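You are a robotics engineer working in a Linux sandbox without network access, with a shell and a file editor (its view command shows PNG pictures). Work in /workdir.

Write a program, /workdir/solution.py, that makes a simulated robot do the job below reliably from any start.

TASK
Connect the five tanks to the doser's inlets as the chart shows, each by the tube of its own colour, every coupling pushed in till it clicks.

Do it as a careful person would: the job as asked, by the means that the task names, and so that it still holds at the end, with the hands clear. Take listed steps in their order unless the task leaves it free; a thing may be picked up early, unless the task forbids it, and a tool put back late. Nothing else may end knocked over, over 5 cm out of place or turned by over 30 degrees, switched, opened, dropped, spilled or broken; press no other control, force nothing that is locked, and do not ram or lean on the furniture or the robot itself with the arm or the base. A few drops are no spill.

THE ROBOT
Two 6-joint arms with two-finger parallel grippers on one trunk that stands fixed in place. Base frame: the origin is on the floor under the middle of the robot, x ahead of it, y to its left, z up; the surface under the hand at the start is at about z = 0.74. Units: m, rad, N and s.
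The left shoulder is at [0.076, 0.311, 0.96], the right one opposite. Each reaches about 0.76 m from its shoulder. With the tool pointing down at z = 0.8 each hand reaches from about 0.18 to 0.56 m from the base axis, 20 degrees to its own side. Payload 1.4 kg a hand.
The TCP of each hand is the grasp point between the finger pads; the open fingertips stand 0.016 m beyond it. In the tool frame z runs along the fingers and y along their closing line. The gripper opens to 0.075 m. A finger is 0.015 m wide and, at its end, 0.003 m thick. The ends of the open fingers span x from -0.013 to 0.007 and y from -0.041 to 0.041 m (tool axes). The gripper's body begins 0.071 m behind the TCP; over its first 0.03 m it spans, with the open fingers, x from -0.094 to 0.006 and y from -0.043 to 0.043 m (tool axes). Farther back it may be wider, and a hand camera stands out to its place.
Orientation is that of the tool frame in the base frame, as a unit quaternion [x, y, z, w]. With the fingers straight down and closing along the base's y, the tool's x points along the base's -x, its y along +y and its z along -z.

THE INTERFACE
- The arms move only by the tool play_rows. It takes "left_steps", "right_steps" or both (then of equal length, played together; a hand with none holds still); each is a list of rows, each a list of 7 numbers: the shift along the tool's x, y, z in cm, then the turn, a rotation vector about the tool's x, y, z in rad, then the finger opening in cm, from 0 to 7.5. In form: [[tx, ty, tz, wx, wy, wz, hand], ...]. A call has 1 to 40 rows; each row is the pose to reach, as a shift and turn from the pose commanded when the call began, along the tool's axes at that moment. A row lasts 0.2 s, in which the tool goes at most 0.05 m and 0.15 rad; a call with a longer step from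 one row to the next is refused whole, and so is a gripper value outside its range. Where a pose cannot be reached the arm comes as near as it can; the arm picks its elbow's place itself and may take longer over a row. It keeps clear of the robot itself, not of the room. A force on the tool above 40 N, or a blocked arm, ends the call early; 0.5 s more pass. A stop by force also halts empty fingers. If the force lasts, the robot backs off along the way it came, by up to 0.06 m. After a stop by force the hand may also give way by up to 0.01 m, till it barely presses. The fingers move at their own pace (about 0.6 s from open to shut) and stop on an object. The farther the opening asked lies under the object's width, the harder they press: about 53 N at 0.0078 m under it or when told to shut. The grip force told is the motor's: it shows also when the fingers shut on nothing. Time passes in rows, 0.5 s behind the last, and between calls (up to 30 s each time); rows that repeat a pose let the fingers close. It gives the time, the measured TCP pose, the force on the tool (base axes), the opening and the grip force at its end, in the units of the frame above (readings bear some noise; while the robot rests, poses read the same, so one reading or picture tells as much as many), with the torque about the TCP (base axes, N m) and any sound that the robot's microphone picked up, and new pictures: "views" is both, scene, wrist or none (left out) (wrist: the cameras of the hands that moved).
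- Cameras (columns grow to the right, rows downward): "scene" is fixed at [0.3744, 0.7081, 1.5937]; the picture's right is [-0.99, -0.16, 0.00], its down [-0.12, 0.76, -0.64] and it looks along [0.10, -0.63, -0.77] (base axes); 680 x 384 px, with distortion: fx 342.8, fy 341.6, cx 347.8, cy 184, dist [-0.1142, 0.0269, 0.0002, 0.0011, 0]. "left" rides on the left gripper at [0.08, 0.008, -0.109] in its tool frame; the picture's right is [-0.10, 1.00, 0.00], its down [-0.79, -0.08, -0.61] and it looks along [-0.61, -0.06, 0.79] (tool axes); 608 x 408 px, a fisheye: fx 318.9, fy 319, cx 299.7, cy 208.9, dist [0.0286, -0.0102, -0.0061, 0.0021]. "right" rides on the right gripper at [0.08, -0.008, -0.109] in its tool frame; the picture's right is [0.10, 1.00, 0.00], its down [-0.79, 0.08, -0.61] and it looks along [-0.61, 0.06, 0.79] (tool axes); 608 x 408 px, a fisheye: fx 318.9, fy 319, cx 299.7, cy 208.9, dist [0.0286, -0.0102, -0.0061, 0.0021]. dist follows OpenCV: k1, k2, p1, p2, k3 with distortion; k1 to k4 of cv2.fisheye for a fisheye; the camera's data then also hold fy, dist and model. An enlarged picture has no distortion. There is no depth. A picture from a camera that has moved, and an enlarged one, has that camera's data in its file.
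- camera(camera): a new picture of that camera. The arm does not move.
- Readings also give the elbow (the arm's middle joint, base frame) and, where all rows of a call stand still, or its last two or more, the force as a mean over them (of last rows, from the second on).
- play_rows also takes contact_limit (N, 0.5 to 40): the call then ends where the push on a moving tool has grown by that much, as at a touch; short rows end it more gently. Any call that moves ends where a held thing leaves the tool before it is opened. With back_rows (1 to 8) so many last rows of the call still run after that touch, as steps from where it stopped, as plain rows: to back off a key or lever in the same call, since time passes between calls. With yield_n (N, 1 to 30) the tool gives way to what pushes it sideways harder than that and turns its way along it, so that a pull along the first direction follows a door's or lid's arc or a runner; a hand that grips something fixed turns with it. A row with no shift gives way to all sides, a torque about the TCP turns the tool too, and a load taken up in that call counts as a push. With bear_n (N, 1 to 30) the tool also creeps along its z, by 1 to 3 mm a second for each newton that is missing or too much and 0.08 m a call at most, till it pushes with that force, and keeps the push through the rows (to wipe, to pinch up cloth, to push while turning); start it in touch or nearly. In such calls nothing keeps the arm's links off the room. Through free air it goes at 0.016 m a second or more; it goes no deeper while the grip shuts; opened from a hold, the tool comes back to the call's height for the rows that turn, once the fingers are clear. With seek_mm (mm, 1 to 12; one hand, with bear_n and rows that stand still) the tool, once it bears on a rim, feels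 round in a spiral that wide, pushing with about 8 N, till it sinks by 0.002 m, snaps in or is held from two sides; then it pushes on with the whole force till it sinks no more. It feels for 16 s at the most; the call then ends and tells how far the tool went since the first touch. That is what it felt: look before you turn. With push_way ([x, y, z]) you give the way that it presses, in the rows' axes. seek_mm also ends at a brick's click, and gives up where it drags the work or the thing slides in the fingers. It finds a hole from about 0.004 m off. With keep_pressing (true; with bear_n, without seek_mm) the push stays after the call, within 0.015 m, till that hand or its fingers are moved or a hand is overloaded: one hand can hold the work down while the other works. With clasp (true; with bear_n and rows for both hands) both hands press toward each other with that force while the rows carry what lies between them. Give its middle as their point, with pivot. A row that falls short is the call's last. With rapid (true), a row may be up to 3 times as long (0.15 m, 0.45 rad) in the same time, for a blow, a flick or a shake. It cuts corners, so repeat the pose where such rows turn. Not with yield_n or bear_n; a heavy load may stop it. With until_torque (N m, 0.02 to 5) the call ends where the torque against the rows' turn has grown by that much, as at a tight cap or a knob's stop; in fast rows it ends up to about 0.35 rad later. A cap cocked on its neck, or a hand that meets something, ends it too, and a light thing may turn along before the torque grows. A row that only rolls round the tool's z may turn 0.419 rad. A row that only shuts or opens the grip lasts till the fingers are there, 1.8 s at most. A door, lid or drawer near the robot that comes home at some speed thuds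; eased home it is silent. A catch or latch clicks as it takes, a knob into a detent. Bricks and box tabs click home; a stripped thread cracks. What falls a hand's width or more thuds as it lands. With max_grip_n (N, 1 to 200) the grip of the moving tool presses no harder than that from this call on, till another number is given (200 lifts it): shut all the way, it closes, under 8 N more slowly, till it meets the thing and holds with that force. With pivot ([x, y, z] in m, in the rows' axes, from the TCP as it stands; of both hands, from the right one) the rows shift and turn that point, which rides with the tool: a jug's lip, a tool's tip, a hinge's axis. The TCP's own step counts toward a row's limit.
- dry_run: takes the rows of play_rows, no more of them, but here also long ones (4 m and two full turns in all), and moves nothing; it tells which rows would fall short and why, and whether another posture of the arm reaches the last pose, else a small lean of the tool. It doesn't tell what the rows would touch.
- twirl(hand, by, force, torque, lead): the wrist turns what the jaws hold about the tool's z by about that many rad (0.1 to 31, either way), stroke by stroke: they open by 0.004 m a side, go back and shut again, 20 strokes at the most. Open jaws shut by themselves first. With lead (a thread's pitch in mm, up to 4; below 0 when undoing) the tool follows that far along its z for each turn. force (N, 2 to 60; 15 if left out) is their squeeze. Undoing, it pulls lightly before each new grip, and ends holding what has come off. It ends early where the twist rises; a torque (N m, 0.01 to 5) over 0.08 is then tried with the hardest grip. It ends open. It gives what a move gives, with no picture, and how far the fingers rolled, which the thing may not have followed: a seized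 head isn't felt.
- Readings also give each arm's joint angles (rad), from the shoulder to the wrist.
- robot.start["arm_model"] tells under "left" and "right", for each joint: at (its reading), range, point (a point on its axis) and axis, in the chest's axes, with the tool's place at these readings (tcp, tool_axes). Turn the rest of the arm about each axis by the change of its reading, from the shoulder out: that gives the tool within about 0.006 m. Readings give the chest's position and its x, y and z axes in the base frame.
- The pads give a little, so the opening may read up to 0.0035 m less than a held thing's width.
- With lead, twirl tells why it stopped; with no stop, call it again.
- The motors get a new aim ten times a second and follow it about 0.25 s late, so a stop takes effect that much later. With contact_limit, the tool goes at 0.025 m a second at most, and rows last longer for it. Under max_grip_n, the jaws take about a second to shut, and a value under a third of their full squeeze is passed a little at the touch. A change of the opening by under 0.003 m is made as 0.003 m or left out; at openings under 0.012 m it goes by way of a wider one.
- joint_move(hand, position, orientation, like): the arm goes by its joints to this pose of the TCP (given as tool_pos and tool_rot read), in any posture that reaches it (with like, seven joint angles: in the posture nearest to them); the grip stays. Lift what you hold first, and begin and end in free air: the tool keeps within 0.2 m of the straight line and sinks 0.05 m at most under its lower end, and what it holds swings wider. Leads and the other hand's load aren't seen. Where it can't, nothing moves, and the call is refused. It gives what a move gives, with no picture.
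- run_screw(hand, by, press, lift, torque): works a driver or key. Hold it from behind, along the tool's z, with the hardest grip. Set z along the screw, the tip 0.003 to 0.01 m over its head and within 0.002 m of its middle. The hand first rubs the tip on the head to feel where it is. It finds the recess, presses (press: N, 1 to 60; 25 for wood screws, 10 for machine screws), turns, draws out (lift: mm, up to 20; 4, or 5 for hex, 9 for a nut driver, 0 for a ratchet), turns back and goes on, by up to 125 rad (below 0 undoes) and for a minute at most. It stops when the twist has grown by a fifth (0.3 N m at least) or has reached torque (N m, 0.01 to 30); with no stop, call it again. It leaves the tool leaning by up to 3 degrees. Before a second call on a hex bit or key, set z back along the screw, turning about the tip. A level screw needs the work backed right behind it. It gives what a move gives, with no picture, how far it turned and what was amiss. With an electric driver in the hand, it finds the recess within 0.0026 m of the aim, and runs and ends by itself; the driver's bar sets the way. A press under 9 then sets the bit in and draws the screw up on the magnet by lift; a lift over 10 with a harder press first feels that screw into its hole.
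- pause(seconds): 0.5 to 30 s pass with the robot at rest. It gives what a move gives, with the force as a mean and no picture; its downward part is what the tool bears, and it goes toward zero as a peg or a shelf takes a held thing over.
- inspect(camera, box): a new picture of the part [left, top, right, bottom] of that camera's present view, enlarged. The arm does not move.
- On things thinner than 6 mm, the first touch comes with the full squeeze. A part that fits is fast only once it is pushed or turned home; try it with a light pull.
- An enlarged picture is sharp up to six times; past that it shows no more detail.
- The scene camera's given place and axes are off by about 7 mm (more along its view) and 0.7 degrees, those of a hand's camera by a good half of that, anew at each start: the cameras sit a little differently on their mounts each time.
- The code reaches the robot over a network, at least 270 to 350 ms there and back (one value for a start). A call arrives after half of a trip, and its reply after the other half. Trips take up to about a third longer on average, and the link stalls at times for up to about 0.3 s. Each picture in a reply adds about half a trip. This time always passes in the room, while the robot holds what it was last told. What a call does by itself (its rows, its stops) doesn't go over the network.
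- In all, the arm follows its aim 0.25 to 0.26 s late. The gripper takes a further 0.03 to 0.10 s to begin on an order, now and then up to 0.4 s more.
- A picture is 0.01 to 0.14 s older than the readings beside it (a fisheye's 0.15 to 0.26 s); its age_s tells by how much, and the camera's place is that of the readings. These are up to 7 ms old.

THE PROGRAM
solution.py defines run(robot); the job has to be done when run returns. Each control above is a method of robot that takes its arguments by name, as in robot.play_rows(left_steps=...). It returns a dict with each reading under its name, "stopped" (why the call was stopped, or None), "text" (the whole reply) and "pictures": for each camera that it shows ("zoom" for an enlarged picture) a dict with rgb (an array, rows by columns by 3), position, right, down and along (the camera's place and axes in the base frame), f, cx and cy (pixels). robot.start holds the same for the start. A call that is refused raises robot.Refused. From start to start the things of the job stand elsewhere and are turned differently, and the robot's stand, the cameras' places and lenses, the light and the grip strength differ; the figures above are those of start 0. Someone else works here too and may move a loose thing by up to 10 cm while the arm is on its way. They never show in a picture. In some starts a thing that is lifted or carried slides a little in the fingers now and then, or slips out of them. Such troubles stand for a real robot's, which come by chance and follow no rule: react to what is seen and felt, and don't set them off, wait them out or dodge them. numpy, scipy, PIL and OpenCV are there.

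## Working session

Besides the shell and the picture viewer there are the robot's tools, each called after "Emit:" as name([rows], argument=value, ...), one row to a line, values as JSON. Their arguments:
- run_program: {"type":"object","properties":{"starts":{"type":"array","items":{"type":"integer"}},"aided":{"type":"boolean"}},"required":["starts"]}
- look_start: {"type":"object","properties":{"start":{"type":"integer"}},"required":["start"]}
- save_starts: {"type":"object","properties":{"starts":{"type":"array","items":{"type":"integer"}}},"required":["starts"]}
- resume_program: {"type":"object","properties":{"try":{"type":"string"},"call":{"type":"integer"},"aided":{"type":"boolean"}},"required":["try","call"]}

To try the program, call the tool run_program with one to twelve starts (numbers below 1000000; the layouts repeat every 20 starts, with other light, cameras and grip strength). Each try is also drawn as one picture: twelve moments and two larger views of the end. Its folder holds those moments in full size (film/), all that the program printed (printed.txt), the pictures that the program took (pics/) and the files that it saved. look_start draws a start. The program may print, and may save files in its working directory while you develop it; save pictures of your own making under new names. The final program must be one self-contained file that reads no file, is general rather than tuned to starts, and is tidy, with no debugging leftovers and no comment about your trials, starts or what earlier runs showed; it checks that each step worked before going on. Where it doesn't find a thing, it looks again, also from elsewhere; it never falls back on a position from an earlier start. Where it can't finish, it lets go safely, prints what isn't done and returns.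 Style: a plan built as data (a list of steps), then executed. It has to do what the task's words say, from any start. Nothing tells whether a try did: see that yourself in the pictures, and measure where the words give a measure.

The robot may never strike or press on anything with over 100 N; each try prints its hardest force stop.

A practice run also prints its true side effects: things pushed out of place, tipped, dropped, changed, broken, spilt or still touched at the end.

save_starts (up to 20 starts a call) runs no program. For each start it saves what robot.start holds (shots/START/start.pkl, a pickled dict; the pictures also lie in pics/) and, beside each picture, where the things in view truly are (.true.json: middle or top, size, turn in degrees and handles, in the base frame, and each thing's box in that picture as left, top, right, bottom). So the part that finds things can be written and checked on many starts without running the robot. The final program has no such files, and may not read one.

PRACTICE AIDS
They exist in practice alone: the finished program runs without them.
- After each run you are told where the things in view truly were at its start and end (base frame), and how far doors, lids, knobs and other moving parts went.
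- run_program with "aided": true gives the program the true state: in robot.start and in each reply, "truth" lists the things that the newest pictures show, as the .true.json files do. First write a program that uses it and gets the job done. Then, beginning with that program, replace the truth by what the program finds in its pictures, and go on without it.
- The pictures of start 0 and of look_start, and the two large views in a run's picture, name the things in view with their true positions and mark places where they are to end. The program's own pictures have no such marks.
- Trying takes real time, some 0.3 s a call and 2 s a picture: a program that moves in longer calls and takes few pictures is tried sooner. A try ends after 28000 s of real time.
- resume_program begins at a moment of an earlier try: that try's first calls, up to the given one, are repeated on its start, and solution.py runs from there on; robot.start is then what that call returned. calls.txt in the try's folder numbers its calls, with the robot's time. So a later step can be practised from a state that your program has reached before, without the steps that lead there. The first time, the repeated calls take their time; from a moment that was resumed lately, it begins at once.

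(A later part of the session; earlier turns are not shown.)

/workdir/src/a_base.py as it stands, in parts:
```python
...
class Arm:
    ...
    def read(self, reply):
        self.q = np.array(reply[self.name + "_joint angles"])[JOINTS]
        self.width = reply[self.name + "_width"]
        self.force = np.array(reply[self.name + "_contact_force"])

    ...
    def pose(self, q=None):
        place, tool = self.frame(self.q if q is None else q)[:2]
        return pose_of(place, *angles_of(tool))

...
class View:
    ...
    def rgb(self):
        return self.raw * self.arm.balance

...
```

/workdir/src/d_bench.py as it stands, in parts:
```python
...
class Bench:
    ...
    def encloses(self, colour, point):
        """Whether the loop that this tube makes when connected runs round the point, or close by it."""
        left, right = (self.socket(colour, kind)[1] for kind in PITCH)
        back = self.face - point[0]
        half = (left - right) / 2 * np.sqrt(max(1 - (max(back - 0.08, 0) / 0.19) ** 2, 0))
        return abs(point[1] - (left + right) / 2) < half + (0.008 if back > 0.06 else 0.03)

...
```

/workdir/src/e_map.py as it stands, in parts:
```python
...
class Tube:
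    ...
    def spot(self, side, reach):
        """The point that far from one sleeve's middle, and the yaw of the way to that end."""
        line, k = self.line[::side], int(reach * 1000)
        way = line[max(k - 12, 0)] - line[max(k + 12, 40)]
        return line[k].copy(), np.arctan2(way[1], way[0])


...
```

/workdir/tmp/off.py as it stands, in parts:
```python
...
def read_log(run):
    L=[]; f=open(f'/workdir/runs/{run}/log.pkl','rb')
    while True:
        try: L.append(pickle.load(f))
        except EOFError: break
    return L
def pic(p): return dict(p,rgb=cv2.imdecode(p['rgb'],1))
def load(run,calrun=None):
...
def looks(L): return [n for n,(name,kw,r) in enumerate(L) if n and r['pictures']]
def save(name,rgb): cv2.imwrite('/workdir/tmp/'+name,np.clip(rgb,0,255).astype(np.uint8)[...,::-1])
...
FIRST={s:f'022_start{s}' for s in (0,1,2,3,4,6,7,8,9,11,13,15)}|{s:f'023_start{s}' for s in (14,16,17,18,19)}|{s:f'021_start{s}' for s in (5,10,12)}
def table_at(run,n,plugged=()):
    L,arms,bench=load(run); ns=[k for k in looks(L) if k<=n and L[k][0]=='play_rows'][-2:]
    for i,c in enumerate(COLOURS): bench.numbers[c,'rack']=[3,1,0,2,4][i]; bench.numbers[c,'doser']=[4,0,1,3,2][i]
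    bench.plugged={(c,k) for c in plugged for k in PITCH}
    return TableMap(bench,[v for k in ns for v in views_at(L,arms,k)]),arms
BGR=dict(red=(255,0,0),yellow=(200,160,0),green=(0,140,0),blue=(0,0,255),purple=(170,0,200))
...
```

```bash
cd /workdir && cat src/f_sight.py src/g_grasp.py
```

```text
# -------------------------------------------------------------- close looks

def chroma(rgb, colour):
    """How strongly each pixel shows the colour."""
    red, green, blue = cv2.split(rgb)
    return {"red": red - np.maximum(green, blue) - np.abs(green - blue),
            "yellow": np.minimum(red, 1.3 * green) - blue,
            "green": green - np.maximum(red, blue),
            "blue": np.minimum(blue - red, 2.5 * (green - red) + 8),
            "purple": np.minimum(1.5 * (red - green), blue - green)}[colour]


def outline(eye, middle, axis):
    """Points on a sleeve's visible outline, their outward normals and their places along the axis."""
    across = unit(np.cross(axis, Z))
    angles = np.linspace(0, 2 * np.pi, 48, endpoint=False)
    spokes = np.outer(np.cos(angles), across) + np.outer(np.sin(angles), np.cross(axis, across))
    parts = []
    for end in (-1, 1):
        rim = middle + end * (SLEEVE_HALF - BEVEL) * axis + (SLEEVE_RADIUS - BEVEL) * spokes
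        normal = unit(np.cross(np.cross(axis, spokes), rim - eye))
        normal *= np.sign((normal * (spokes + end * axis)).sum(1))[:, None]
        seen = ((spokes * (rim - eye)).sum(1) < 0) != (end * (rim - eye) @ axis < 0)
        parts.append(np.c_[rim + BEVEL * normal, normal, np.full(48, end * (SLEEVE_HALF - BEVEL))][seen])
    aside = np.cross(axis, np.cross(eye - middle, axis))
    share, places = SLEEVE_RADIUS / np.linalg.norm(aside), np.linspace(-0.012, 0.012, 12)
    for side in (-1, 1) if share < 0.7 else ():
        normal = unit(aside) * share + side * np.cross(axis, unit(aside)) * np.sqrt(1 - share ** 2)
        parts.append(np.c_[middle + np.outer(places, axis) + SLEEVE_RADIUS * normal, np.tile(normal, (12, 1)), places])
    parts = np.concatenate(parts)
    for place, radius in BEYOND_SLEEVE:
        rays, ball = unit(parts[:, :3] - eye), middle + place * axis - eye
        behind = rays @ ball < np.linalg.norm(parts[:, :3] - eye, axis=1) + 0.001
        parts = parts[~behind | (np.linalg.norm(np.cross(rays, ball), axis=1) > radius)]
    return parts[:, :3], parts[:, 3:6], parts[:, 6]


def fit_sleeve(view, colour, middle, axis, expected):
    """Fits a sleeve to the edges of its colour. Gives its middle, its axis and the share of its outline that agrees."""
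    plain = cv2.GaussianBlur(chroma(view.rgb, colour), (0, 0), 0.8)
    # Reflections wash the colour out toward the edges, so at first a part of its strength counts as all of it.
    full = np.percentile(view.sample(outline(view.eye, middle, axis)[0][None] * 0.6 + 0.4 * middle, plain), 75)
    flat = np.tanh(plain / max(0.35 * full, 10)) * 100
    pixel = np.linalg.norm(middle - view.eye) / view.focal[0]
    for reach, image in ((0.004, flat), (0.0025, flat), (0.0015, flat), (0.001, flat), (0.0005, plain)):
        points, normals, places = outline(view.eye, middle, axis)
        steps = np.linspace(-1, 1, 41) * max(reach, 3 * pixel)
        profiles = view.sample(points[:, None] + steps[:, None] * normals[:, None], image)
        fall = -gaussian_filter1d(profiles, 1.5, axis=1, order=1, mode="nearest")
        edge = (fall * np.exp(-0.5 * (steps / steps[-1]) ** 2)).argmax(1)
        strength = fall[np.arange(len(edge)), edge]
        weight = np.clip(strength / max(np.percentile(strength, 75), 0.2), 0, 1) * (edge % 40 > 0)
        rays = unit(points + steps[edge, None] * normals - view.eye)
        normals = unit(normals - rays * (normals * rays).sum(1, keepdims=True))
        noise = max(0.5 * pixel, 0.0001, reach / 8)

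        def gaps(values):
            slant = normals @ unit(values[3:])
            extent = places * slant + (SLEEVE_RADIUS - BEVEL) * np.sqrt(1 - slant ** 2) + BEVEL
            return (normals @ (values[:3] - view.eye) + extent) / noise

        def misses(values):
            robust = 0.5 * weight * np.sign(gaps(values)) * 1.5 * np.sqrt(np.log1p((gaps(values) / 1.5) ** 2))
            return np.r_[robust, expected(values[:3], unit(values[3:])), 100 * (values[3:] @ values[3:] - 1)]

        values = least_squares(misses, np.r_[middle, axis], method="lm", x_scale=[0.001] * 3 + [0.05] * 3).x
        middle, axis = values[:3], unit(values[3:])
    return middle, axis, np.mean((np.abs(gaps(values)) < 2.5) & (weight > 0.25))


def patch_of(view, colour, point, yaw, size):
    """The colour's mask on a level patch round the point, and the patch's points."""
    steps = np.arange(-size / 2, size / 2, 0.0005)
    points = grid(point, heading(yaw), heading(yaw + np.pi / 2), steps, steps)
    return colour_labels(view.sample(points)) == list(COLOURS).index(colour), points


def sight_sleeve(view, colour, point, yaw, size):
    """The middle and the yaw of a sleeve that lies near the point."""
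    mask, points = patch_of(view, colour, point, yaw, size)
    thick = cv2.GaussianBlur(mask.astype(np.float32), (0, 0), 12, borderType=cv2.BORDER_CONSTANT)
    if thick.max() < 0.5:
        raise Trouble(f"the {colour} coupling is not where it was")
    guess = points[thick > 0.85 * thick.max()].mean(0)

    def expected(middle, axis):
        return np.r_[(middle - guess) / [0.01, 0.01, 0.003], (axis - heading(yaw)) / [0.3, 0.3, 0.04]]

    middle, axis, agrees = max((fit_sleeve(view, colour, guess, heading(yaw + turn), expected)
                                for turn in (0, -0.25, 0.25)), key=lambda fit: fit[2])
    if agrees < 0.4:
        raise Trouble(f"the {colour} coupling is not clearly seen")
    return middle, np.arctan2(axis[1], axis[0])


def sight_tube(view, colour, point, yaw, size):
    """The point of a tube's line that is next to the given one, and the yaw there."""
    mask, points = patch_of(view, colour, point, yaw, size)
    along, aside = ((points[mask] - point) @ rot(Z * yaw))[:, :2].T
    near = (np.abs(along) < 0.016) & (np.abs(aside) < 0.025)
    for band in (0.01, 0.005, 0.004):
        if near.sum() < 200:
            raise Trouble(f"the {colour} tube is not where it was")
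        slope, offset = np.polyfit(along[near], aside[near], 1)
        near = (np.abs(along) < 0.016) & (np.abs(aside - slope * along - offset) < band)
    return point + offset * heading(yaw + np.pi / 2), yaw + np.arctan(slope)


def sight_held(view, colour):
    """The middle and the axis, in the tool frame, of the sleeve that the fingers hold ready for plugging."""
    aim, _, up = axes_of(pose_of(HELD, 0, PLUG_TILT))
    steps = np.arange(-0.016, 0.016, 0.0004)
    rear = HELD - 0.4 * SLEEVE_HALF * aim
    points = grid(rear, up, Y, steps, steps)
    mask = colour_labels(view.sample(view.tcp + points @ view.tool.T)) == list(COLOURS).index(colour)
    if mask.sum() < 400:
        raise Trouble(f"the {colour} coupling is not in the hand")
    wide = mask.sum(1) > 0.7 * mask.sum(1).max()
    guess = HELD + up * (steps[wide].max() - 0.0055)

    def expected(middle, axis):
        off, slant = (middle - view.tcp) @ view.tool - guess, axis @ view.tool
        return np.array([off @ aim / 0.003, off[1] / 0.004, off @ up / 0.004, slant[1] / 0.02, slant @ up / 0.08])

    middle, axis, agrees = fit_sleeve(view, colour, view.tcp + view.tool @ guess, view.tool @ aim, expected)
    if agrees < 0.4:
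        raise Trouble(f"the {colour} coupling is not clearly seen in the hand")
    return (middle - view.tcp) @ view.tool, axis @ view.tool


def sight_hole(view, row, socket):
    """The middle of the socket's hole on the face, or None if it is not seen."""
    steps = np.arange(-0.016, 0.016, 0.0002)
    points = grid(socket, Z, row.leftward, steps, steps)
    grey = cv2.GaussianBlur(view.sample(points).mean(2), (0, 0), 1.5)
    radii = np.hypot(*np.meshgrid(*[np.arange(-28, 29) * 0.0002] * 2))
    match = cv2.matchTemplate(grey, np.clip((radii - 0.003) / 0.0008, 0, 1).astype(np.float32), cv2.TM_CCOEFF_NORMED)
    best = np.unravel_index(match.argmax(), match.shape)
    return points[best[0] + 28, best[1] + 28] if match[best] > 0.6 else None


# ------------------------------------------------------------------ grasps

@dataclass
class Grasp:
    """A way to take one end of a tube from the table."""
    colour: str
    point: np.ndarray
    yaw: float
    reach: float = 0.0  # from the sleeve's middle along the tube
    flipped: bool = False  # the hand faces the tube's middle
    tilt: float = 0.0
    lean: float = 0.0
    opening: float = 0.034
    cost: float = 0.0

    @property
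    def radius(self):
        return TUBE_RADIUS if self.reach else SLEEVE_RADIUS

    def pose(self, height=0.0):
        """The hand's pose with the open fingers that high over the table."""
        local = HELD if self.tilt else np.array([-0.002, 0, FINGERTIP - self.radius])
        yaw = (self.yaw + np.pi * self.flipped + np.pi) % (2 * np.pi) - np.pi
        pose = placing(local, self.point, yaw, self.tilt, self.lean)
        back = rot(Z * yaw) @ rot(X * self.lean) @ Z
        pose[:3] += back * (height + (self.opening / 2 + 0.003) * abs(np.tan(self.lean)))
        return pose

    def clearance(self, arm, bench, margin=0.12):
        """How far the hand stays from solid things on its way down; below zero if it cannot go there."""
        return min(bench.clearance(arm, self.pose(height), self.opening, margin) for height in (0, HOVER))


def side_gap(foreign, point, yaw, length=0.016):
    """How far to the side of a point the nearest foreign thing lies."""
    along, aside = ((foreign - point) @ rot(Z * yaw))[:, :2].T
    return np.abs(aside[np.abs(along) < length]).min(initial=0.05)


def best_grasp(arm, tube, table, failed):
    """The grasp of this hand's end with the most room, away from the spots where one has failed."""
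    foreign, options = table.foreign(tube.colour), []
    for reach in (0.0, *np.arange(0.04, 0.21, 0.01)):
        point, yaw = tube.spot(arm.side, reach)
        grasp = Grasp(tube.colour, point, yaw, reach)
        point[2] = TABLE + grasp.radius
        room = side_gap(foreign, point, yaw) - grasp.radius
        grasp.opening = 2 * (grasp.radius + np.clip(room / 2 - 0.0015, 0.0035, 0.009))
        grasp.cost = (15 * reach + (reach > 0) + 500 * max(0.012 - room, 0) + 1000 * max(0.006 - room, 0)
                      + 3 * sum(np.linalg.norm(point - spot) < 0.015 for spot in failed)
                      + 4 * any(table.bench.encloses(colour, point) for colour in table.bench.connected))
        for flipped, lean in itertools.product((False, True), (0, 10) if reach else (0, 10, 20)):
            away = -np.sign(np.sin(yaw)) * (-1 if flipped else 1)
            options.append(replace(grasp, flipped=flipped, lean=away * lean * DEG,
                                   cost=grasp.cost + 0.4 * flipped + 0.05 * lean))
        if not reach:
            options.append(replace(grasp, tilt=PLUG_TILT, cost=grasp.cost - 1))
    best = None
    for option in sorted(options, key=lambda option: option.cost):
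        if best and option.cost >= best.cost:
            break
        clearance = option.clearance(arm, table.bench)
        option.cost += 200 * max(0.014 - clearance, 0)
        if clearance > 0.003 and not (best and best.cost < option.cost):
            best = option
    return best


def resting_place(arm, table):
    """A free spot where the held end can be put down and its sleeve taken again, ready for plugging."""
    bench, held, foreign, options = table.bench, arm.held, table.foreign(arm.held.colour), []
    for back, out, turn in itertools.product(np.arange(0.07, 0.185, 0.01), np.arange(0.2, 0.56, 0.02), (0, 12)):
        point = np.array([bench.face - back, bench.middle + arm.side * out, TABLE + SLEEVE_RADIUS])
        yaw = arm.side * (90 - turn) * DEG
        room = min(side_gap(foreign, point, yaw, 0.035), side_gap(foreign, point - held.reach * heading(yaw), yaw))
        cost = 200 * max(0.035 - room, 0) + 4 * out + 12 * abs(back - 0.12) + 0.04 * turn
        if SIDE_LIMITS[0] < point[1] and point[1] - bench.middle < SIDE_LIMITS[1]:
            options.append((cost + 10 * max(0.34 - out, 0) * bool(bench.plugged), point, yaw))
    for _, point, yaw in sorted(options, key=lambda option: option[0]):
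        again = Grasp(held.colour, point, yaw, tilt=PLUG_TILT)
        down = replace(held, point=point - held.reach * heading(yaw) + (held.radius - SLEEVE_RADIUS) * Z,
                       yaw=yaw, lean=0.0)
        inner = replace(again, point=point - 0.02 * heading(yaw), yaw=yaw + arm.side * 8 * DEG)
        if min(grasp.clearance(arm, bench) for grasp in (inner, again, down)) > 0.012:
            return down, again
    raise Trouble(f"there is no place to put the {held.colour} tube down")


def laying_place(arm, table):
    """A free spot for the held end, near its line, that none of the other tubes' loops will run round."""
    bench, held, foreign, options = table.bench, arm.held, table.foreign(arm.held.colour), []
    sockets = [bench.socket(colour, kind)[1] for colour in COLOURS if colour != held.colour for kind in PITCH]
    y, yaw = (min(sockets) + max(sockets)) / 2 + arm.side * (TUBE_LENGTH / 2 - 0.004), arm.side * 90 * DEG
    for back in np.arange(0.06, 0.186, 0.003):
        point = np.array([bench.face - back, y, TABLE + held.radius])
        room = min(side_gap(foreign, point, yaw, 0.03), side_gap(foreign, point - held.reach * heading(yaw), yaw))
        cost = 200 * max(0.026 - room, 0) + 12 * abs(point[0] - held.point[0]) + 60 * max(0.075 - back, back - 0.17, 0)
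        options.append((cost, point - held.reach * heading(yaw)))
    return min(options, key=lambda option: option[0])[1]


def carrying(arm, bench, point, yaw):
    """The pose that holds the grasped point there with the end at that yaw, or as near to both as the arm can."""
    ways = itertools.product(np.arange(-90, 91, 10), np.arange(-6, 11), (0, 10, -10))
    for turn, shift, lean in sorted(ways, key=lambda way: abs(way[0]) + 12 * abs(way[1]) + 0.5 * abs(way[2]))[:400]:
        pose = replace(arm.held, point=point + X * shift / 100, yaw=yaw + turn * DEG, lean=lean * DEG).pose()
        if bench.clearance(arm, pose, 2 * arm.held.radius, 0.08) > 0.012:
            return pose
    raise Trouble(f"the {arm.name} hand cannot carry its end to {point.round(2)}")
```

```bash
cd /workdir && cat src/h_job.py; cat dev/wrap.py dev/e12.py dev/e16.py
```

```text
# ----------------------------------------------------------------- the job

class Job:
    """The steps of the job. Each checks itself and raises Trouble if it did not work."""

    def __init__(self, robot):
        self.rig = Rig(robot)
        self.arms = self.rig.arms
        self.bench = self.digits = self.table = None
        self.failed, self.laid = [], dict.fromkeys(COLOURS, 0)

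    @property
    def holding(self):
        return [arm for arm in self.arms if arm.held]

    def rise(self, arms, height, back=0.06):
        """Takes hands that are lower straight up, and at least that far from the panels."""
        goals = {arm: arm.pose() for arm in arms if arm.pose()[2] < height - 0.01}
        for pose in goals.values():
            pose[[0, 2]] = min(pose[0], self.bench.face - back), height
        if goals:
            self.rig.move({arm: arm.nearest(pose) for arm, pose in goals.items()})

    def travel(self, goals):
        """Brings empty hands to their poses by way of the free air over the tubes."""
        self.rise(goals, 0.88)
        above = {arm: pose.copy() for arm, pose in goals.items()}
        for pose in above.values():
            pose[[0, 2]] = min(pose[0], self.bench.face - 0.10), max(pose[2], 0.88)
        self.rig.move({arm: arm.nearest(pose) for arm, pose in above.items()})
        self.rig.move(goals, 0.03)

    def find_sockets(self):
        self.bench, views = survey(self.rig)
        rack = self.bench.rows["rack"]
        shares = sum(label_colours(view, rack.sockets) for view in views if view.arm is self.arms[0])
        for number, index in zip(*linear_sum_assignment(-shares)):
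            self.bench.numbers[list(COLOURS)[index], "rack"] = number
        self.digits = inlet_digits(self.bench.rows["doser"], views)

    def read_chart(self):
        arm, bench, numbers = self.arms[1], self.bench, {}
        middle = np.array([bench.face + 0.33, bench.middle, 1.0])
        for back, aside, height in CHART_VIEWS:
            self.rig.move({arm: arm.nearest(pose_of([bench.face - back, bench.middle + aside, height], 0, 60 * DEG))})
            for colour, shape in chart_lines(self.rig.zoom(arm, middle - 0.05 * Y, 0.5), middle).items():
                if (self.digits @ shape).max() > 0.9:
                    numbers[colour, "doser"] = (self.digits @ shape).argmax()
            if len(set(numbers.values())) == len(COLOURS):
                return bench.numbers.update(numbers)
        raise Trouble("the chart could not be read")

    def map_table(self):
        self.rise(self.arms, 0.9)
        views = []
        for arm in self.arms:
            arm.opening = 0.075
        for shift in (0.11, -0.11):
            self.rig.move({arm: arm.nearest(pose_of([self.bench.face - 0.14, self.bench.middle + shift + arm.side * 0.22,
                                                     0.97], 0, -2 * DEG)) for arm in self.arms})
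            views += self.rig.look(self.arms)
        self.table = TableMap(self.bench, views)

    def take(self, grasps, stray=0.02):
        """Aims each hand at its end, which may lie that far from where it is expected, and grips it."""
        rig, expected = self.rig, {arm: grasp.point for arm, grasp in grasps.items()}
        for arm, grasp in grasps.items():
            arm.opening = grasp.opening
        self.travel({arm: grasp.pose(HOVER) for arm, grasp in grasps.items()})
        for size, height in ((0.05 + 2 * stray, HOVER), (0.07, 0.02)):
            for arm, grasp in grasps.items():
                self.failed.append(expected[arm])
                sight = sight_tube if grasp.reach else sight_sleeve
                grasp.point, grasp.yaw = sight(rig.zoom(arm, grasp.point, size), grasp.colour, grasp.point, grasp.yaw, size)
                if np.linalg.norm(grasp.point - expected[arm]) > stray or grasp.clearance(arm, self.bench, 0) < -0.002:
                    raise Trouble(f"the {grasp.colour} tube has moved")
                self.failed.pop()
            rig.move({arm: grasp.pose(height) for arm, grasp in grasps.items()}, 0.02)
            rig.settle({arm: grasp.pose(height) for arm, grasp in grasps.items()}, 0.0015, 2)
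        rig.move({arm: grasp.pose(-0.007) for arm, grasp in grasps.items()}, 0.006)
        rig.grip({arm: 0.0 for arm in grasps})
        for arm, grasp in grasps.items():
            arm.held = grasp
        if all(arm.holds for arm in grasps):
            rig.move({arm: grasp.pose(0.02) for arm, grasp in grasps.items()}, 0.015)
        if missed := [arm for arm in grasps if not arm.holds]:
            self.failed += [expected[arm] for arm in missed]
            self.put_down({arm: grasp.pose() for arm, grasp in grasps.items()})
            raise Trouble(f"the {missed[0].name} hand missed its tube")

    def put_down(self, poses):
        """Lowers the held ends onto the table and lets go of them."""
        self.rig.move({arm: pose - pose_of(0.003 * Z) for arm, pose in poses.items()}, 0.008)
        self.rig.grip({arm: arm.held.opening + 0.002 for arm in poses})
        for arm in poses:
            arm.held = None
        self.rig.move({arm: pose + pose_of(HOVER * Z) for arm, pose in poses.items()}, 0.02)

    def check_hold(self):
        for arm in self.holding:
            if not arm.holds:
                raise Trouble(f"the {arm.name} hand has lost the {arm.held.colour} tube")

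    def span(self):
        """The length of the tube between the two hands."""
        return TUBE_LENGTH - sum(arm.held.reach for arm in self.holding)

    def lay(self):
        """Lays the held tube straight, with its ends free and beside the loops."""
        places = {arm: laying_place(arm, self.table) for arm in self.holding}
        self.laid[self.holding[0].held.colour] += 1
        self.rise(self.holding, TABLE + 0.06, 0.0)
        poses = {arm: carrying(arm, self.bench, place, arm.side * 90 * DEG) for arm, place in places.items()}
        self.rig.move({arm: pose + pose_of(0.045 * Z) for arm, pose in poses.items()}, 0.015)
        self.put_down(poses)

    def lift(self):
        """Draws the tube out from under the loops and takes it up, so that whatever lies on it slides off."""
        middle = np.mean([arm.held.point[1] for arm in self.holding])
        for back, height, share, yaw in LIFT:
            self.rig.move({arm: carrying(arm, self.bench, np.array([min(arm.held.point[0], self.bench.face - back),
                                                                    middle + arm.side * share * self.span() / 2, height]),
                                         arm.side * yaw * DEG) for arm in self.holding}, 0.02)
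            self.check_hold()

    def regrasp(self, arm):
        """Puts one end down, with the other hand following, and takes its sleeve ready for plugging."""
        rig, other = self.rig, self.rig.other(arm)
        down, again = resting_place(arm, self.table)
        for height in (0.15, 0.03):
            goals = {arm: down.pose(height)}
            if other.held:
                point = down.point - 0.92 * self.span() * heading(down.yaw)
                goals[other] = carrying(other, self.bench, np.r_[point[:2], TABLE + 0.08 + 0.6 * height],
                                        down.yaw - arm.side * np.pi)
            rig.move(goals, 0.025)
        self.check_hold()
        self.put_down({arm: down.pose()})
        self.take({arm: again}, 0.06)

    def ready(self, arm, back, height, tip=None, tilt=PLUG_TILT):
        """The pose that holds the stem's tip that far before its socket and that high over it."""
        row = self.bench.rows[ROW_OF[arm.name]]
        point = self.bench.socket(arm.held.colour, row.kind) - back * row.inward + height * Z
        return placing(HELD, point - (SLEEVE_HALF + STEM) * row.inward, row.yaw, tilt)

    def present(self):
        """Turns both ends to their sockets, high enough for the loop to clear the table."""
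        goals = {arm: arm.pose() for arm in self.holding}
        for pose in goals.values():
            pose[2] = max(pose[2], 0.90)
        self.rig.move({arm: arm.nearest(pose) for arm, pose in goals.items()}, 0.025)
        for back, height in ((0.03, 0.15), (0.03, 0.0)):
            self.rig.move({arm: self.ready(arm, back, height) for arm in self.holding}, 0.025)
            self.check_hold()

    def press(self, arm, tip, point, tilt, forces, afresh):
        """Presses the stem's tip at a point with one force after another; afresh, it first draws back and comes in
        straight. Each joint is commanded as far beyond its place as friction and the force hold it back."""
        row = self.bench.rows[ROW_OF[arm.name]]
        goal = arm.solve(placing(tip, point, row.yaw, tilt), arm.q)
        slope = arm.jacobian(goal, point)
        advance, bend = np.linalg.solve(slope, np.r_[row.inward, 0, 0, 0]), slope[:3].T @ row.inward / STIFFNESS
        lead = 0.7 * FRICTION * np.where(advance < 0, -1, 1)
        stops = [goal + lead + bend * force for force in forces]
        if afresh:
            stops[:0] = [goal - 0.013 * advance - 2 * lead] * 2 + list(goal + lead - np.outer([9, 6, 3, 0, 0], advance) / 1000)
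        path = [arm.command]
        for stop in stops:
            path += list(np.linspace(path[-1], stop, 2 + int(np.abs(stop - path[-1]).sum() / 0.13))[1:])
        return "snap" in self.rig.play({arm: path[1:]})["text"]

    def aim(self, arm):
        """Touches the face under the hole, where the camera sees over the sleeve. Gives the stem's tip in the tool
        frame, the hole at the depth at which the tip meets the face, and the tilt that holds the stem level."""
        rig, colour, row = self.rig, arm.held.colour, self.bench.rows[ROW_OF[arm.name]]
        socket = self.bench.socket(colour, row.kind)
        middle, axis = sight_held(rig.zoom(arm, arm.locate(HELD), 0.055), colour)
        tilt = np.clip(np.arctan2(axis[2], -axis[0]), PLUG_TILT - 2 * DEG, PLUG_TILT + 6 * DEG)
        tip, dip = middle + (SLEEVE_HALF + STEM) * axis, DIP
        for _ in range(6):
            self.press(arm, tip, socket + row.give * row.inward - dip * Z, tilt, TOUCH, True)
            expected, row.give = row.give, (arm.locate(tip) - socket) @ row.inward
            if abs(row.give - expected) < 0.002:
                view = rig.zoom(arm, socket - dip * Z / 2, 0.06)
                middle, axis = sight_held(view, colour)
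                hole = sight_hole(view, row, socket + row.give * row.inward)
                if hole is not None:
                    return middle + (SLEEVE_HALF + STEM) * axis, hole, tilt
                dip += 0.005
        raise Trouble(f"the {colour} hole in the {row.kind} is not found")

    def plug(self, arm):
        """Gets the stem into its hole, each touch making up for the miss of the one before, and pushes till it clicks."""
        colour, row = arm.held.colour, self.bench.rows[ROW_OF[arm.name]]
        tip, hole, tilt = self.aim(arm)
        aim = hole + 0.002 * row.inward
        for offset in SEARCH @ [row.leftward, Z]:
            self.press(arm, tip, aim + offset, tilt, TOUCH, True)
            home, miss = aim + offset + 0.011 * row.inward, hole + offset - arm.locate(tip)
            for force, depth in THRUSTS:
                if (arm.locate(tip) - hole) @ row.inward < depth:
                    break
                if self.press(arm, tip, home, tilt, [TOUCH[-1], force, force, force, 0], False):
                    self.bench.plugged.add((colour, row.kind))
                    self.press(arm, tip, home, tilt, [TOUCH[-1], 20, 20, 0, 0], False)
                    return self.let_go(arm)
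            self.check_hold()
            aim = aim + 0.7 * (miss - row.inward * (miss @ row.inward))
        raise Trouble(f"the {colour} coupling did not click into the {row.kind}")

    def let_go(self, arm):
        self.rig.grip({arm: 0.026})
        arm.held = None
        away = arm.pose()
        away[:3] -= 0.05 * axes_of(away)[:, 2] - 0.02 * Z
        self.rig.move({arm: away}, 0.015)

    def plan_tube(self):
        """The steps for the tube that is best taken next. An end that a loop runs round cannot be got out from under
        it, so a tube is first laid elsewhere if it would be caught so, and also if its sleeves cannot be gripped."""
        bench, tubes, options = self.bench, self.table.tubes.values(), []

        def catches(tube, other):
            return tube is not other and any(bench.encloses(tube.colour, other.spot(side, 0)[0]) for side in other.loose)

        for tube in tubes:
            grasps = {arm: best_grasp(arm, tube, self.table, self.failed) for arm in self.arms if arm.side in tube.loose}
            if not all(grasps.values()):
                continue
            cost, by_sleeves = sum(max(grasp.cost - 2, 0) for grasp in grasps.values()), not any(g.reach for g in grasps.values())
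            if by_sleeves:
                gap = bench.face - np.r_[tube.line[:100, 0], tube.line[-100:, 0]].max()
                options.append((cost + 10 * tube.covered + 15 * sum(catches(tube, other) for other in tubes)
                                + 25 * min(gap, 0.08) - 40 * (len(grasps) == 1), tube.colour,
                                [(self.take, grasps), (self.lift,),
                                 *[(self.regrasp, arm) for arm, grasp in grasps.items() if not grasp.tilt],
                                 (self.present,), *[(self.plug, arm) for arm in grasps]]))
            if not by_sleeves or any(catches(other, tube) for other in tubes):
                options.append((0.5 * cost + tube.covered + 5 + 8 * self.laid[tube.colour], tube.colour,
                                [(self.take, grasps), (self.lay,)]))
        if not options:
            raise Trouble("no tube can be taken")
        return min(options, key=lambda option: option[0])[2]


# ======== DEV WRAPPER
import pickle, time, traceback
np.set_printoptions(precision=1, suppress=True, linewidth=220)
class Spy:
    def __init__(s, robot):
        s.r = robot; s.start = robot.start; s.Refused = robot.Refused; s.n = 0; s.last = robot.start
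        s.f = open('log.pkl', 'wb'); s.put('start', {}, robot.start)
    def put(s, name, kw, r):
        r = dict(r); r['pictures'] = {k: dict(p, rgb=cv2.imencode('.jpg', p['rgb'], [cv2.IMWRITE_JPEG_QUALITY, 97, cv2.IMWRITE_JPEG_SAMPLING_FACTOR, cv2.IMWRITE_JPEG_SAMPLING_FACTOR_444])[1]) for k, p in r.get('pictures', {}).items()}
        pickle.dump((name, kw, r), s.f); s.f.flush()
    def __getattr__(s, name):
        def f(**kw):
            r = getattr(s.r, name)(**kw); s.n += 1; s.put(name, kw, r)
            if 'clock' in r: s.last = r
            if r.get('truth'): s.truth = r['truth']
            odd = [l[:170] for l in r['text'].split('\n') if not l.startswith(('left_', 'right_', 'left joints', 'right joints', 'chest', 'clock', 'stops so')) and 'of its own' not in l]
            if odd: say('!!', odd)
            return r
        return f
LOG = open('dev.txt', 'w')
def say(*a):
    print(f'[{SPY.n}]', *a, file=LOG, flush=True)
def keep(tag, obj):
    pickle.dump(obj, open(f'{tag}.pkl', 'wb'))
import os
def spy_on(owner, name, show):
    f = getattr(owner, name) if owner else globals()[name]
    def g(*a, **k):
        try: r = f(*a, **k)
        except Trouble as e:
            say(name, 'TROUBLE', e); raise
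        t = show(r, *a, **k)
        if t is not None: say(name, *t)
        return r
    setattr(owner, name, g) if owner else globals().__setitem__(name, g)
def tr(colour, near):
    c = [t for t in getattr(SPY, 'truth', []) if t['name'] == colour + ' coupling']
    if not c: return None
    t = min(c, key=lambda t: np.linalg.norm(np.array(t['centre']) - near))
    return (np.array(t['centre']) * 1000).astype(int).tolist(), t['yaw'], t['tilt']
def gs(g): return f'{g.colour} {(g.point[:2]*1000).astype(int)} yaw {g.yaw/DEG:.0f} reach {g.reach*100:.0f} {"F" if g.flipped else ""} t{g.tilt/DEG:.0f} l{g.lean/DEG:.0f} o{g.opening*1000:.0f} c{g.cost:.1f}'
spy_on(None, 'sight_sleeve', lambda r, v, c, p, y, s: (v.arm.name[0], r[0] * 1000, round(r[1] / DEG), 'true', tr(c, r[0])))
spy_on(None, 'sight_tube', lambda r, v, c, p, y, s: (v.arm.name[0], (r[0] - p) * 1000, round((r[1] - y) / DEG)))
spy_on(None, 'sight_held', lambda r, v, c: (r[0] * 1000, 'tilt %.1f yaw %.1f' % (np.arctan2(r[1][2], -r[1][0]) / DEG, r[1][1] / DEG), 'at', (v.tcp + v.tool @ (r[0] + 0.003 * r[1])) * 1000, 'true', tr(c, v.tcp)))
spy_on(None, 'sight_hole', lambda r, v, row, s: (r if r is None else r * 1000,))
spy_on(None, 'resting_place', lambda r, a, t: (gs(r[1]),))
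spy_on(Job, 'plan_tube', lambda r, j: (r[1][0].__name__, [gs(g) for g in r[0][1].values()], {c[0]: int(t.covered) for c, t in j.table.tubes.items()}) if r and len(r) > 1 and len(r[0]) > 1 else None)
spy_on(None, 'laying_place', lambda r, a, t: (r * 1000,))
spy_on(Rig, 'grip', lambda r, rig, o: ([(a.name[0], a.width, a.pose()[:3] * 1000, round(a.pose()[4] / DEG, 1)) for a in o],) if 0.0 in o.values() else None)
spy_on(Job, 'press', lambda r, j, a, tip, p, t, F, af: (max(F), r, 'aim', p * 1000, 'at', a.locate(tip) * 1000, a.force))
def save_cal(j):
    keep('cal', ([a.error for a in j.arms], {k: r.values for k, r in j.bench.rows.items()}, [a.balance for a in j.arms], [a.hidden for a in j.arms]))
    say([r.values * [1000, 1000, 1000, 57.3] for r in j.bench.rows.values()])
    for a in j.arms: say(a.error * np.r_[[57.3] * 6, [1000] * 3, 57.3, 57.3, [1000] * 3, [57.3] * 3])
spy_on(Job, 'find_sockets', lambda r, j: save_cal(j))
def shot(tag=''):
    r = SPY.r.camera(camera='scene'); SPY.n += 1; SPY.put('camera', {'tag': tag}, r)
import sys, types, zlib, copy
def register():
    m = types.ModuleType(__name__); m.__dict__.update(globals()); sys.modules[__name__] = m
def snapshot(job, extra=None):
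    register(); r = job.rig.robot; job.rig.robot = None; rgb = job.table and job.table.rgb
    if job.table: job.table.rgb = None
    for a in job.arms: a.lens = dict(a.lens, rgb=np.zeros_like(a.lens['rgb']))
    open(f'state{SPY.n}.z', 'wb').write(zlib.compress(pickle.dumps((job, extra)), 1))
    job.rig.robot = r
    if job.table: job.table.rgb = rgb
def restore(run, n):
    register(); job, extra = pickle.loads(zlib.decompress(open(f'/workdir/runs/{run}/state{n}.z', 'rb').read()))
    job.rig.robot = SPY; SPY.n = n; save_cal(job)
    return job, extra
def run(robot):
    global SPY
    SPY = Spy(robot); job = Job(SPY); bad=0
    job.find_sockets(); job.read_chart()
    for k in range(14):
        try:
            job.map_table(); snapshot(job)
            if len(job.bench.connected)==5: break
            for step,*args in job.plan_tube():
                say("==",step.__name__); step(*args); shot(step.__name__)
        except Trouble as e:
            say('END',e); print(e); shot('end'); bad+=1
            if job.holding or bad>2: break
    print('connected',job.bench.connected,job.laid)
def run(robot):
    global SPY
    SPY = Spy(robot); job = Job(SPY)
    job.find_sockets(); job.read_chart(); job.map_table(); snapshot(job)
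    print(*[job.bench.numbers[c,k] for k in PITCH for c in COLOURS], len(job.table.tubes))
```

```bash
cd /workdir && cat tmp/off.py tmp/w6.py tmp/film.py tmp/ed.py mk.sh; ls; ls runs 2>/dev/null | head -100
```

```text
import pickle,sys,time,glob,os
for f in sorted(glob.glob('/workdir/src/*.py')): exec(compile(open(f).read(),f,'exec'))
np.set_printoptions(precision=1,suppress=True,linewidth=220)
def read_log(run):
    L=[]; f=open(f'/workdir/runs/{run}/log.pkl','rb')
    while True:
        try: L.append(pickle.load(f))
        except EOFError: break
    return L
def pic(p): return dict(p,rgb=cv2.imdecode(p['rgb'],1))
def load(run,calrun=None):
    L=read_log(run); st=dict(read_log(calrun)[0][2] if calrun else L[0][2]); st['pictures']={k:pic(p) for k,p in st['pictures'].items()}
    arms=[Arm(h,st) for h in('left','right')]; bench=None
    c=f'/workdir/runs/{calrun or run}/cal.pkl'
    if os.path.exists(c):
        C=pickle.load(open(c,'rb'))
        for a,e,b,h in zip(arms,C[0],C[2],C[3]): a.error,a.balance,a.hidden=e,b,h
        rows={k:Row(k,v[:3]) for k,v in C[1].items()}
        for k in rows: rows[k].values=C[1][k]
        bench=Bench(rows)
    return L,arms,bench
def views_at(L,arms,n):
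    k=n
    while 'clock' not in L[k][2]: k-=1
    for a in arms: a.read(L[k][2])
    name,kw,r=L[n]
    return [View(a,pic(r['pictures'][key])) for a in arms for key in (['zoom'] if kw.get('camera')==a.name and name=='inspect' else [a.name]) if key in r['pictures']]
def looks(L): return [n for n,(name,kw,r) in enumerate(L) if n and r['pictures']]
def save(name,rgb): cv2.imwrite('/workdir/tmp/'+name,np.clip(rgb,0,255).astype(np.uint8)[...,::-1])
def draw_map(m):
    im=np.clip(m.rgb*1.1,0,255).astype(np.uint8).copy()
    for i,t in enumerate(m.tubes.values()):
        for c in m.cells(t.line)[::6]: im[c[0],c[1]]=0
        for sd in t.loose:
            p,y=t.spot(sd,0); cv2.line(im,*m.cells(np.array([p,p+0.04*heading(y)]))[:,::-1].tolist(),(0,0,0),1)
        cv2.putText(im,f'{t.colour[0]}{t.covered}:{len(t.line)}',(10+i*90,20),0,.6,(255,255,0),1)
    return im
FIRST={s:f'022_start{s}' for s in (0,1,2,3,4,6,7,8,9,11,13,15)}|{s:f'023_start{s}' for s in (14,16,17,18,19)}|{s:f'021_start{s}' for s in (5,10,12)}
def table_at(run,n,plugged=()):
    L,arms,bench=load(run); ns=[k for k in looks(L) if k<=n and L[k][0]=='play_rows'][-2:]
    for i,c in enumerate(COLOURS): bench.numbers[c,'rack']=[3,1,0,2,4][i]; bench.numbers[c,'doser']=[4,0,1,3,2][i]
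    bench.plugged={(c,k) for c in plugged for k in PITCH}
    return TableMap(bench,[v for k in ns for v in views_at(L,arms,k)]),arms
BGR=dict(red=(255,0,0),yellow=(200,160,0),green=(0,140,0),blue=(0,0,255),purple=(170,0,200))
def draw_x(m,tag=''):
    im=np.clip(m.rgb*1.15,0,255).astype(np.uint8).copy()
    for t in m.tubes.values():
        for sd in t.loose:
            p,y=t.spot(sd,0); cv2.line(im,*m.cells(np.array([p+0.03*heading(y),p+0.05*heading(y)]))[:,::-1].tolist(),(0,0,0),1)
    for top,i,low,j in m.crossings: cv2.circle(im,m.cells(top.line[i])[::-1].tolist(),11,BGR[top.colour],2)
    cv2.putText(im,tag,(75,90),0,.8,(255,0,0),2)
    return im[65:,70:1070]
exec(open('tmp/off.py').read())
ims=[]
for s in range(20):
    m,arms=table_at(FIRST[s],21); ims.append(draw_x(m,str(s)))
    print(s,'face %.3f mid %.3f'%(m.bench.face,m.bench.middle),*[f'{a.colour[0]}{i}>{b.colour[0]}{j}({max(sh):.1f}/{min(sh):.1f})' for (a,i,b,j),sh in zip(m.crossings,getattr(m,'shown',[]))])
save('a.jpg',np.hstack([np.vstack(ims[:10]),np.vstack(ims[10:])]))
exec(open('tmp/off.py').read())
# film.py run sel cols scale : sel = 'scene' or list of call numbers
run=sys.argv[1]; L=read_log(run); ims=[]; cols=int(sys.argv[3]); sc=float(sys.argv[4])
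sel=sys.argv[2]
ns=[n for n,(nm,kw,r) in enumerate(L) if n and 'scene' in r['pictures']] if sel.startswith('scene') else list(map(int,sel.split(',')))
if ':' in sel: ns=ns[slice(*[int(v) if v else None for v in sel.split(':')[1:]])]
for n in ns:
    for k,p in L[n][2]['pictures'].items():
        im=pic(p)['rgb']
        im=im[70:384,215:470] if k=='scene' else im[::-1,::-1]
        if k=='scene': im=np.ascontiguousarray(np.rot90(im,-1)); f=sc*400/im.shape[1]
        else: f=sc*400/im.shape[1]
        im=cv2.resize(im,None,fx=f,fy=f,interpolation=cv2.INTER_CUBIC if f>1 else cv2.INTER_AREA); cv2.putText(im,f"{n} {L[n][1].get('tag','')}",(4,16),0,.55,(255,0,0),2); ims.append(im)
H=max(i.shape[0] for i in ims);W=max(i.shape[1] for i in ims)
ims=[np.pad(i,((0,H-i.shape[0]),(0,W-i.shape[1]),(0,0))) for i in ims]
while len(ims)%cols: ims.append(ims[0]*0)
save('a.jpg',np.vstack([np.hstack(ims[r:r+cols]) for r in range(0,len(ims),cols)]))
def sub(f,a,b):
    f='/workdir/'+f; s=open(f).read(); assert s.count(a)==1,(f,a,s.count(a)); open(f,'w').write(s.replace(a,b))
def cut(f,a,b,new):
    f='/workdir/'+f; s=open(f).read(); i=s.index(a); j=len(s) if b is None else s.index(b,i); open(f,'w').write(s[:i]+new+s[j:])
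A,B,C,D,M,F,G,H=['src/'+n+'.py' for n in 'a_base b_calib c_rig d_bench e_map f_sight g_grasp h_job'.split()]
#!/bin/bash
# build solution.py from src, with optional dev files appended
cd /workdir; cat src/*.py "$@" > solution.py; python -m py_compile solution.py && echo built
__pycache__
dev
mk.sh
pics
runs
shots
solution.py
src
start0
tmp
002_start1
003_start0
004_start0
004_start13
004_start5
005_start0
006_start0
007_start0
008_start0
009_start0
010_start0
011_start0
012_start0
012_start1
012_start2
012_start3
012_start4
012_start5
012_start6
012_start7
012_start8
012_start9
013_start10
013_start11
013_start12
013_start14
013_start15
013_start16
014_start10
014_start5
015_start5
016_start5
017_start10
017_start5
018_start10
019_start10
019_start12
019_start5
020_start10
021_start10
021_start12
021_start5
022_start0
022_start1
022_start11
022_start13
022_start15
022_start2
022_start3
022_start4
022_start6
022_start7
022_start8
022_start9
023_start14
023_start16
023_start17
023_start18
023_start19
```

```bash
cd /workdir && time python tmp/w6.py
```

```text
0 face 0.515 mid 0.050 y345>r336(1.0/0.0) p366>b109(1.0/0.0)
1 face 0.457 mid 0.200 g354>r500(1.0/0.0) p499>r413(1.0/0.0) g377>y438(1.0/0.0) y29>p201(0.6/0.0) y227>p396(1.0/0.0) p481>y313(1.0/0.0) g309>p546(1.0/0.0)
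2 face 0.457 mid 0.157 g84>p329(1.0/0.0)
3 face 0.505 mid 0.051 y94>r218(0.5/0.0) y153>r280(1.0/0.0) y298>r427(0.7/0.2) g284>p375(1.0/0.0)
4 face 0.499 mid 0.104 g57>r168(0.7/0.4) b237>y376(1.0/0.0) g291>b310(1.0/0.0)
5 face 0.461 mid 0.145
6 face 0.453 mid 0.092 r387>y515(1.0/0.0) r308>g263(1.0/0.0) g38>y218(0.5/0.5)
7 face 0.458 mid 0.052 g174>r382(1.0/0.0) r471>g264(1.0/0.0)
8 face 0.459 mid -0.002 r532>y348(1.0/0.0) p529>r457(1.0/0.0) g488>y385(1.0/0.0) p555>y292(1.0/0.0) p491>g344(1.0/0.0)
9 face 0.449 mid 0.154 y147>r359(1.0/0.0) g264>y275(1.0/0.0) p485>y367(1.0/0.0) g122>p258(1.0/0.0)
10 face 0.457 mid 0.147
11 face 0.447 mid 0.194 r550>y425(0.7/0.3) p336>g268(1.0/0.0)
12 face 0.455 mid 0.005 g461>b348(1.0/0.0) b155>p361(1.0/0.0)
13 face 0.491 mid 0.051 g74>r212(1.0/0.0) g150>r289(1.0/0.0)
14 face 0.513 mid 0.048 r558>g415(1.0/0.0) b239>r301(1.0/0.0) g42>y186(1.0/0.0) g118>p348(1.0/0.0)
15 face 0.496 mid 0.203 g383>r450(0.0/0.0) r488>g421(0.2/0.0) y144>g265(1.0/0.0) g339>y217(0.6/0.2) y260>g379(0.9/0.2)
16 face 0.501 mid 0.157
17 face 0.453 mid 0.100 r192>p323(1.0/0.0) p476>g232(1.0/0.0)
18 face 0.508 mid 0.152 r521>y472(1.0/0.0) r156>g48(1.0/0.0) r179>p335(1.0/0.2) g86>p351(1.0/0.0)
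19 face 0.502 mid 0.148 y125>r252(1.0/0.0)
real	0m40.056s
user	0m37.386s
sys	0m2.670s
```

View /workdir/start0/pics/000_scene.png

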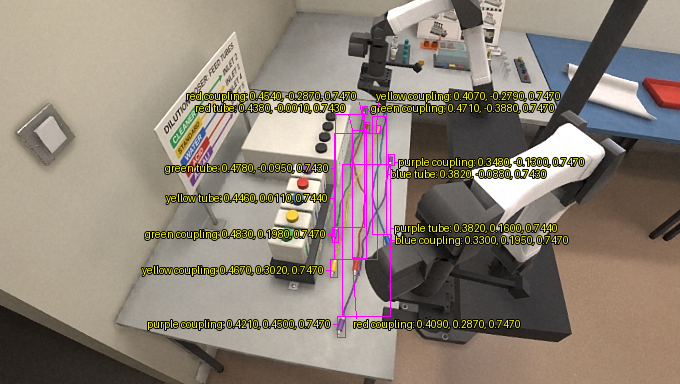

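View /workdir/tmp/a.jpg

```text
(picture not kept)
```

```bash
cd /workdir && cat > tmp/w7.py <<'E'
exec(open('tmp/off.py').read())
for run,n in (('021_start10',61),('021_start12',39)):
    L,arms,bench=load(run)
    for k in range(n-3,n+1):
        name,kw,r=L[k]
        if 'clock' not in r: continue
        for a in arms: a.read(r)
        print(k,name,r['stopped'],[(a.name[0],(a.pose()*np.r_[[1000]*3,[57.3]*3]).round(),a.force,a.q.round(2).tolist()) for a in arms if a.name+'_steps' in kw])
    print(L[n][2]['text'][:400])
E
python tmp/w7.py; grep -n "END" runs/021*/dev.txt
```

```text
58 play_rows None [('l', array([267., 375., 781.,  92.,  47.,   0.]), array([-0.4, -0.8,  0.9]), [0.07, 0.32, 2.52, 0.45, 2.37, 1.72]), ('r', array([ 296., -196.,  775.,  -88.,    0.,   -0.]), array([ 0.1, -0.4, -0.6]), [0.26, 0.26, 2.46, 0.4, 1.57, 1.79])]
59 play_rows None [('l', array([272., 374., 781.,  92.,  47.,  -1.]), array([-0.5,  0.8,  0.1]), [0.07, 0.33, 2.52, 0.44, 2.38, 1.73]), ('r', array([ 298., -196.,  776.,  -88.,    0.,    0.]), array([-0.8, -0.2, -0.8]), [0.26, 0.26, 2.45, 0.4, 1.57, 1.79])]
60 play_rows None [('l', array([266., 377., 781.,  93.,  47.,   0.]), array([ 0.1, -0.5,  0.6]), [0.07, 0.33, 2.52, 0.46, 2.38, 1.73])]
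61 play_rows stopped in row 6 (right hand): the force on the tool passed its limit at 40 N (the readings are from after the stop); the commanded pose is now the measured one [('l', array([265., 376., 760.,  92.,  47.,   1.]), array([ 0.7, -0.9,  0.1]), [0.07, 0.43, 2.52, 0.36, 2.38, 1.72]), ('r', array([ 296., -195.,  757.,  -88.,   -0.,   -0.]), array([ 0.5, -1.3,  1.1]), [0.26, 0.34, 2.47, 0.31, 1.56, 1.79])]
clock: 108.4
left_tool_pos: [0.2706, 0.3763, 0.7535]
left_tool_rot: [0.65, -0.645, -0.306, -0.259]
left_contact_force: [0.7, -0.9, 0.1]
left_torque: [0.01, 0.01, 0.02]
left_width: 0.0329
left_finger_force: 0.1
left_joint angles: [0.07, 0.426, 0.0, 2.525, 0.358, 2.384, 1.721]
left_elbow: [0.189, 0.291, 1.2001]
right_tool_pos: [0.2987, -0.1912, 0.757]
right_tool_rot: [0.693, 0.721, 0.011, 0.002]
rig
37 play_rows None [('l', array([385., 244., 799.,  90.,  -0., -19.]), array([ 0. , -0.9, -1.2]), [0.04, 0.23, 2.44, 0.1, 1.54, 1.64]), ('r', array([ 397., -299.,  798.,  -89.,   -0.,   -0.]), array([-1.2,  1. , -1.4]), [-0.13, 0.52, 1.96, 0.72, 1.58, 1.42])]
38 play_rows None [('l', array([395., 292., 802.,  90.,   0.,   0.]), array([ 0.7, -0.7, -0.2]), [-0.1, 0.44, 2.03, 0.64, 1.54, 1.49]), ('r', array([ 274., -239.,  800.,  -90.,   -0.,    0.]), array([ 1.4,  0.2, -0.5]), [0.07, 0.12, 2.52, 0.54, 1.58, 1.63])]
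39 play_rows stopped in row 7 (right hand): the force on the tool passed its limit at 40 N (the readings are from after the stop); the commanded pose is now the measured one [('l', array([393., 293., 759.,  90.,  -0.,   0.]), array([0.3, 0.3, 0.2]), [-0.11, 0.56, 2.06, 0.49, 1.53, 1.49]), ('r', array([ 271., -238.,  758.,  -90.,   -1.,    0.]), array([ 0.9, -1.5,  2.1]), [0.07, 0.29, 2.57, 0.32, 1.57, 1.64])]
clock: 71.2
left_tool_pos: [0.4008, 0.2866, 0.7627]
left_tool_rot: [0.716, -0.698, 0.024, 0.0]
left_contact_force: [0.3, 0.3, 0.2]
left_torque: [0.01, 0.01, 0.02]
left_width: 0.0134
left_finger_force: 52.9
left_joint angles: [-0.108, 0.559, 0.0, 2.063, 0.49, 1.534, 1.489]
left_elbow: [0.2189, 0.317, 1.1839]
right_tool_pos: [0.2697, -0.2416, 0.753]
right_tool_rot: [0.706, 0.708, -0.018, -0.013]
rig
runs/021_start10/dev.txt:21:[61] END stopped in row 6 (right hand): the force on the tool passed its limit at 40 N (the readings are from after the stop); the commanded pose is now the measured one
runs/021_start10/dev.txt:211:[466] END no tube can be taken
runs/021_start10/dev.txt:213:[471] END no tube can be taken
runs/021_start12/dev.txt:15:[39] END stopped in row 7 (right hand): the force on the tool passed its limit at 40 N (the readings are from after the stop); the commanded pose is now the measured one
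runs/021_start5/dev.txt:167:[370] END no tube can be taken
runs/021_start5/dev.txt:169:[375] END no tube can be taken
runs/021_start5/dev.txt:171:[380] END no tube can be taken
```

```bash
cd /workdir && cat > tmp/w8.py <<'E'
exec(open('tmp/off.py').read())
import pickle
T={}
for s in range(20):
    m,arms=table_at(FIRST[s],21); b=m.bench; T[s]=(m,arms); m.rgb=m.rgb.astype(np.uint8)
    tubes=list(m.tubes.values())
    def trapped(t,u): return [(u.colour[0]+'LR'[sd<0],t.colour[0],round(100*(b.face-u.spot(sd,0)[0][0]))) for sd in u.loose if b.encloses(t.colour,u.spot(sd,0)[0])]
    def cost(o):
        c=0
        for t,u in itertools.combinations(o,2):
            c+=100*any(x[0] is u and x[2] is t for x in m.crossings)+sum(4 if e[2]<8 else 1 for e in trapped(t,u))
        return c
    o=min(itertools.permutations(tubes),key=cost)
    print(s,''.join(t.colour[0] for t in o),cost(o),[e for t,u in itertools.combinations(o,2) for e in trapped(t,u)])
E
python tmp/w8.py
```

```text
0 yprgb 6 [('gL', 'y', 2), ('bL', 'y', 17), ('bL', 'g', 17)]
1 gyprb 102 [('yL', 'g', 8), ('bL', 'g', 18)]
2 rbygp 3 [('pR', 'r', 14), ('pR', 'b', 14), ('gL', 'y', 17)]
3 yrgbp 5 [('gL', 'y', 13), ('pL', 'g', 6)]
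4 gbyrp 4 [('bL', 'g', 1)]
5 yrgbp 1 [('gL', 'y', 11)]
6 rgybp 4 [('yR', 'r', 4)]
7 rygbp 104 [('gL', 'y', 3)]
8 prgyb 9 [('yL', 'r', 2), ('yL', 'g', 2), ('bL', 'g', 18)]
9 gpyrb 8 [('yL', 'g', 4), ('rR', 'p', 1)]
10 ybprg 2 [('gL', 'y', 11), ('gL', 'b', 11)]
11 rybpg 0 []
12 ygbpr 2 [('bL', 'y', 20), ('bL', 'g', 20)]
13 ypbgr 1 [('gL', 'y', 9)]
14 brgyp 20 [('gL', 'b', 2), ('pR', 'b', 4), ('yR', 'r', 2), ('pR', 'r', 4), ('yL', 'g', 4)]
15 ybgpr 200 []
16 prbg 0 []
17 rypgb 2 [('pR', 'r', 15), ('gL', 'y', 13)]
18 rygpb 3 [('pR', 'r', 15), ('gL', 'y', 13), ('bL', 'g', 18)]
19 ygbpr 0 []
```

```bash
cd /workdir && cat > tmp/w9.py <<'E'
exec(open('tmp/off.py').read())
ims=[]
for s,(r0,c0) in ((15,(135,380)),(3,(70,170)),(1,(100,480)),(16,(70,330))):
    m,arms=table_at(FIRST[s],21)
    im=m.rgb[r0:r0+60,c0:c0+440]; lab=m.labels[r0:r0+60,c0:c0+440]
    pal=np.array(list(BGR.values())+[(255,255,255)])
    ims+= [cv2.resize(im,None,fx=4,fy=4,interpolation=cv2.INTER_CUBIC),cv2.resize(pal[lab].astype(np.float32),None,fx=4,fy=4,interpolation=cv2.INTER_NEAREST)]
save('a.jpg',np.vstack(ims))
L=read_log('021_start5'); n=[n for n in looks(L) if L[n][0]=='inspect']
for k in n[:4]: print(L[k][1],pic(L[k][2]['pictures']['zoom'])['rgb'].shape,L[k][2]['pictures']['zoom']['f'])
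E
python tmp/w9.py
```

```text
{'camera': 'right', 'box': [187, 17, 482, 312]} (608, 608, 3) 526.4
{'camera': 'left', 'box': [195, 0, 375, 180]} (608, 608, 3) 868.4
{'camera': 'right', 'box': [219, 62, 373, 216]} (608, 608, 3) 1152.3
{'camera': 'left', 'box': [224, 16, 365, 157]} (608, 608, 3) 1138.8
```

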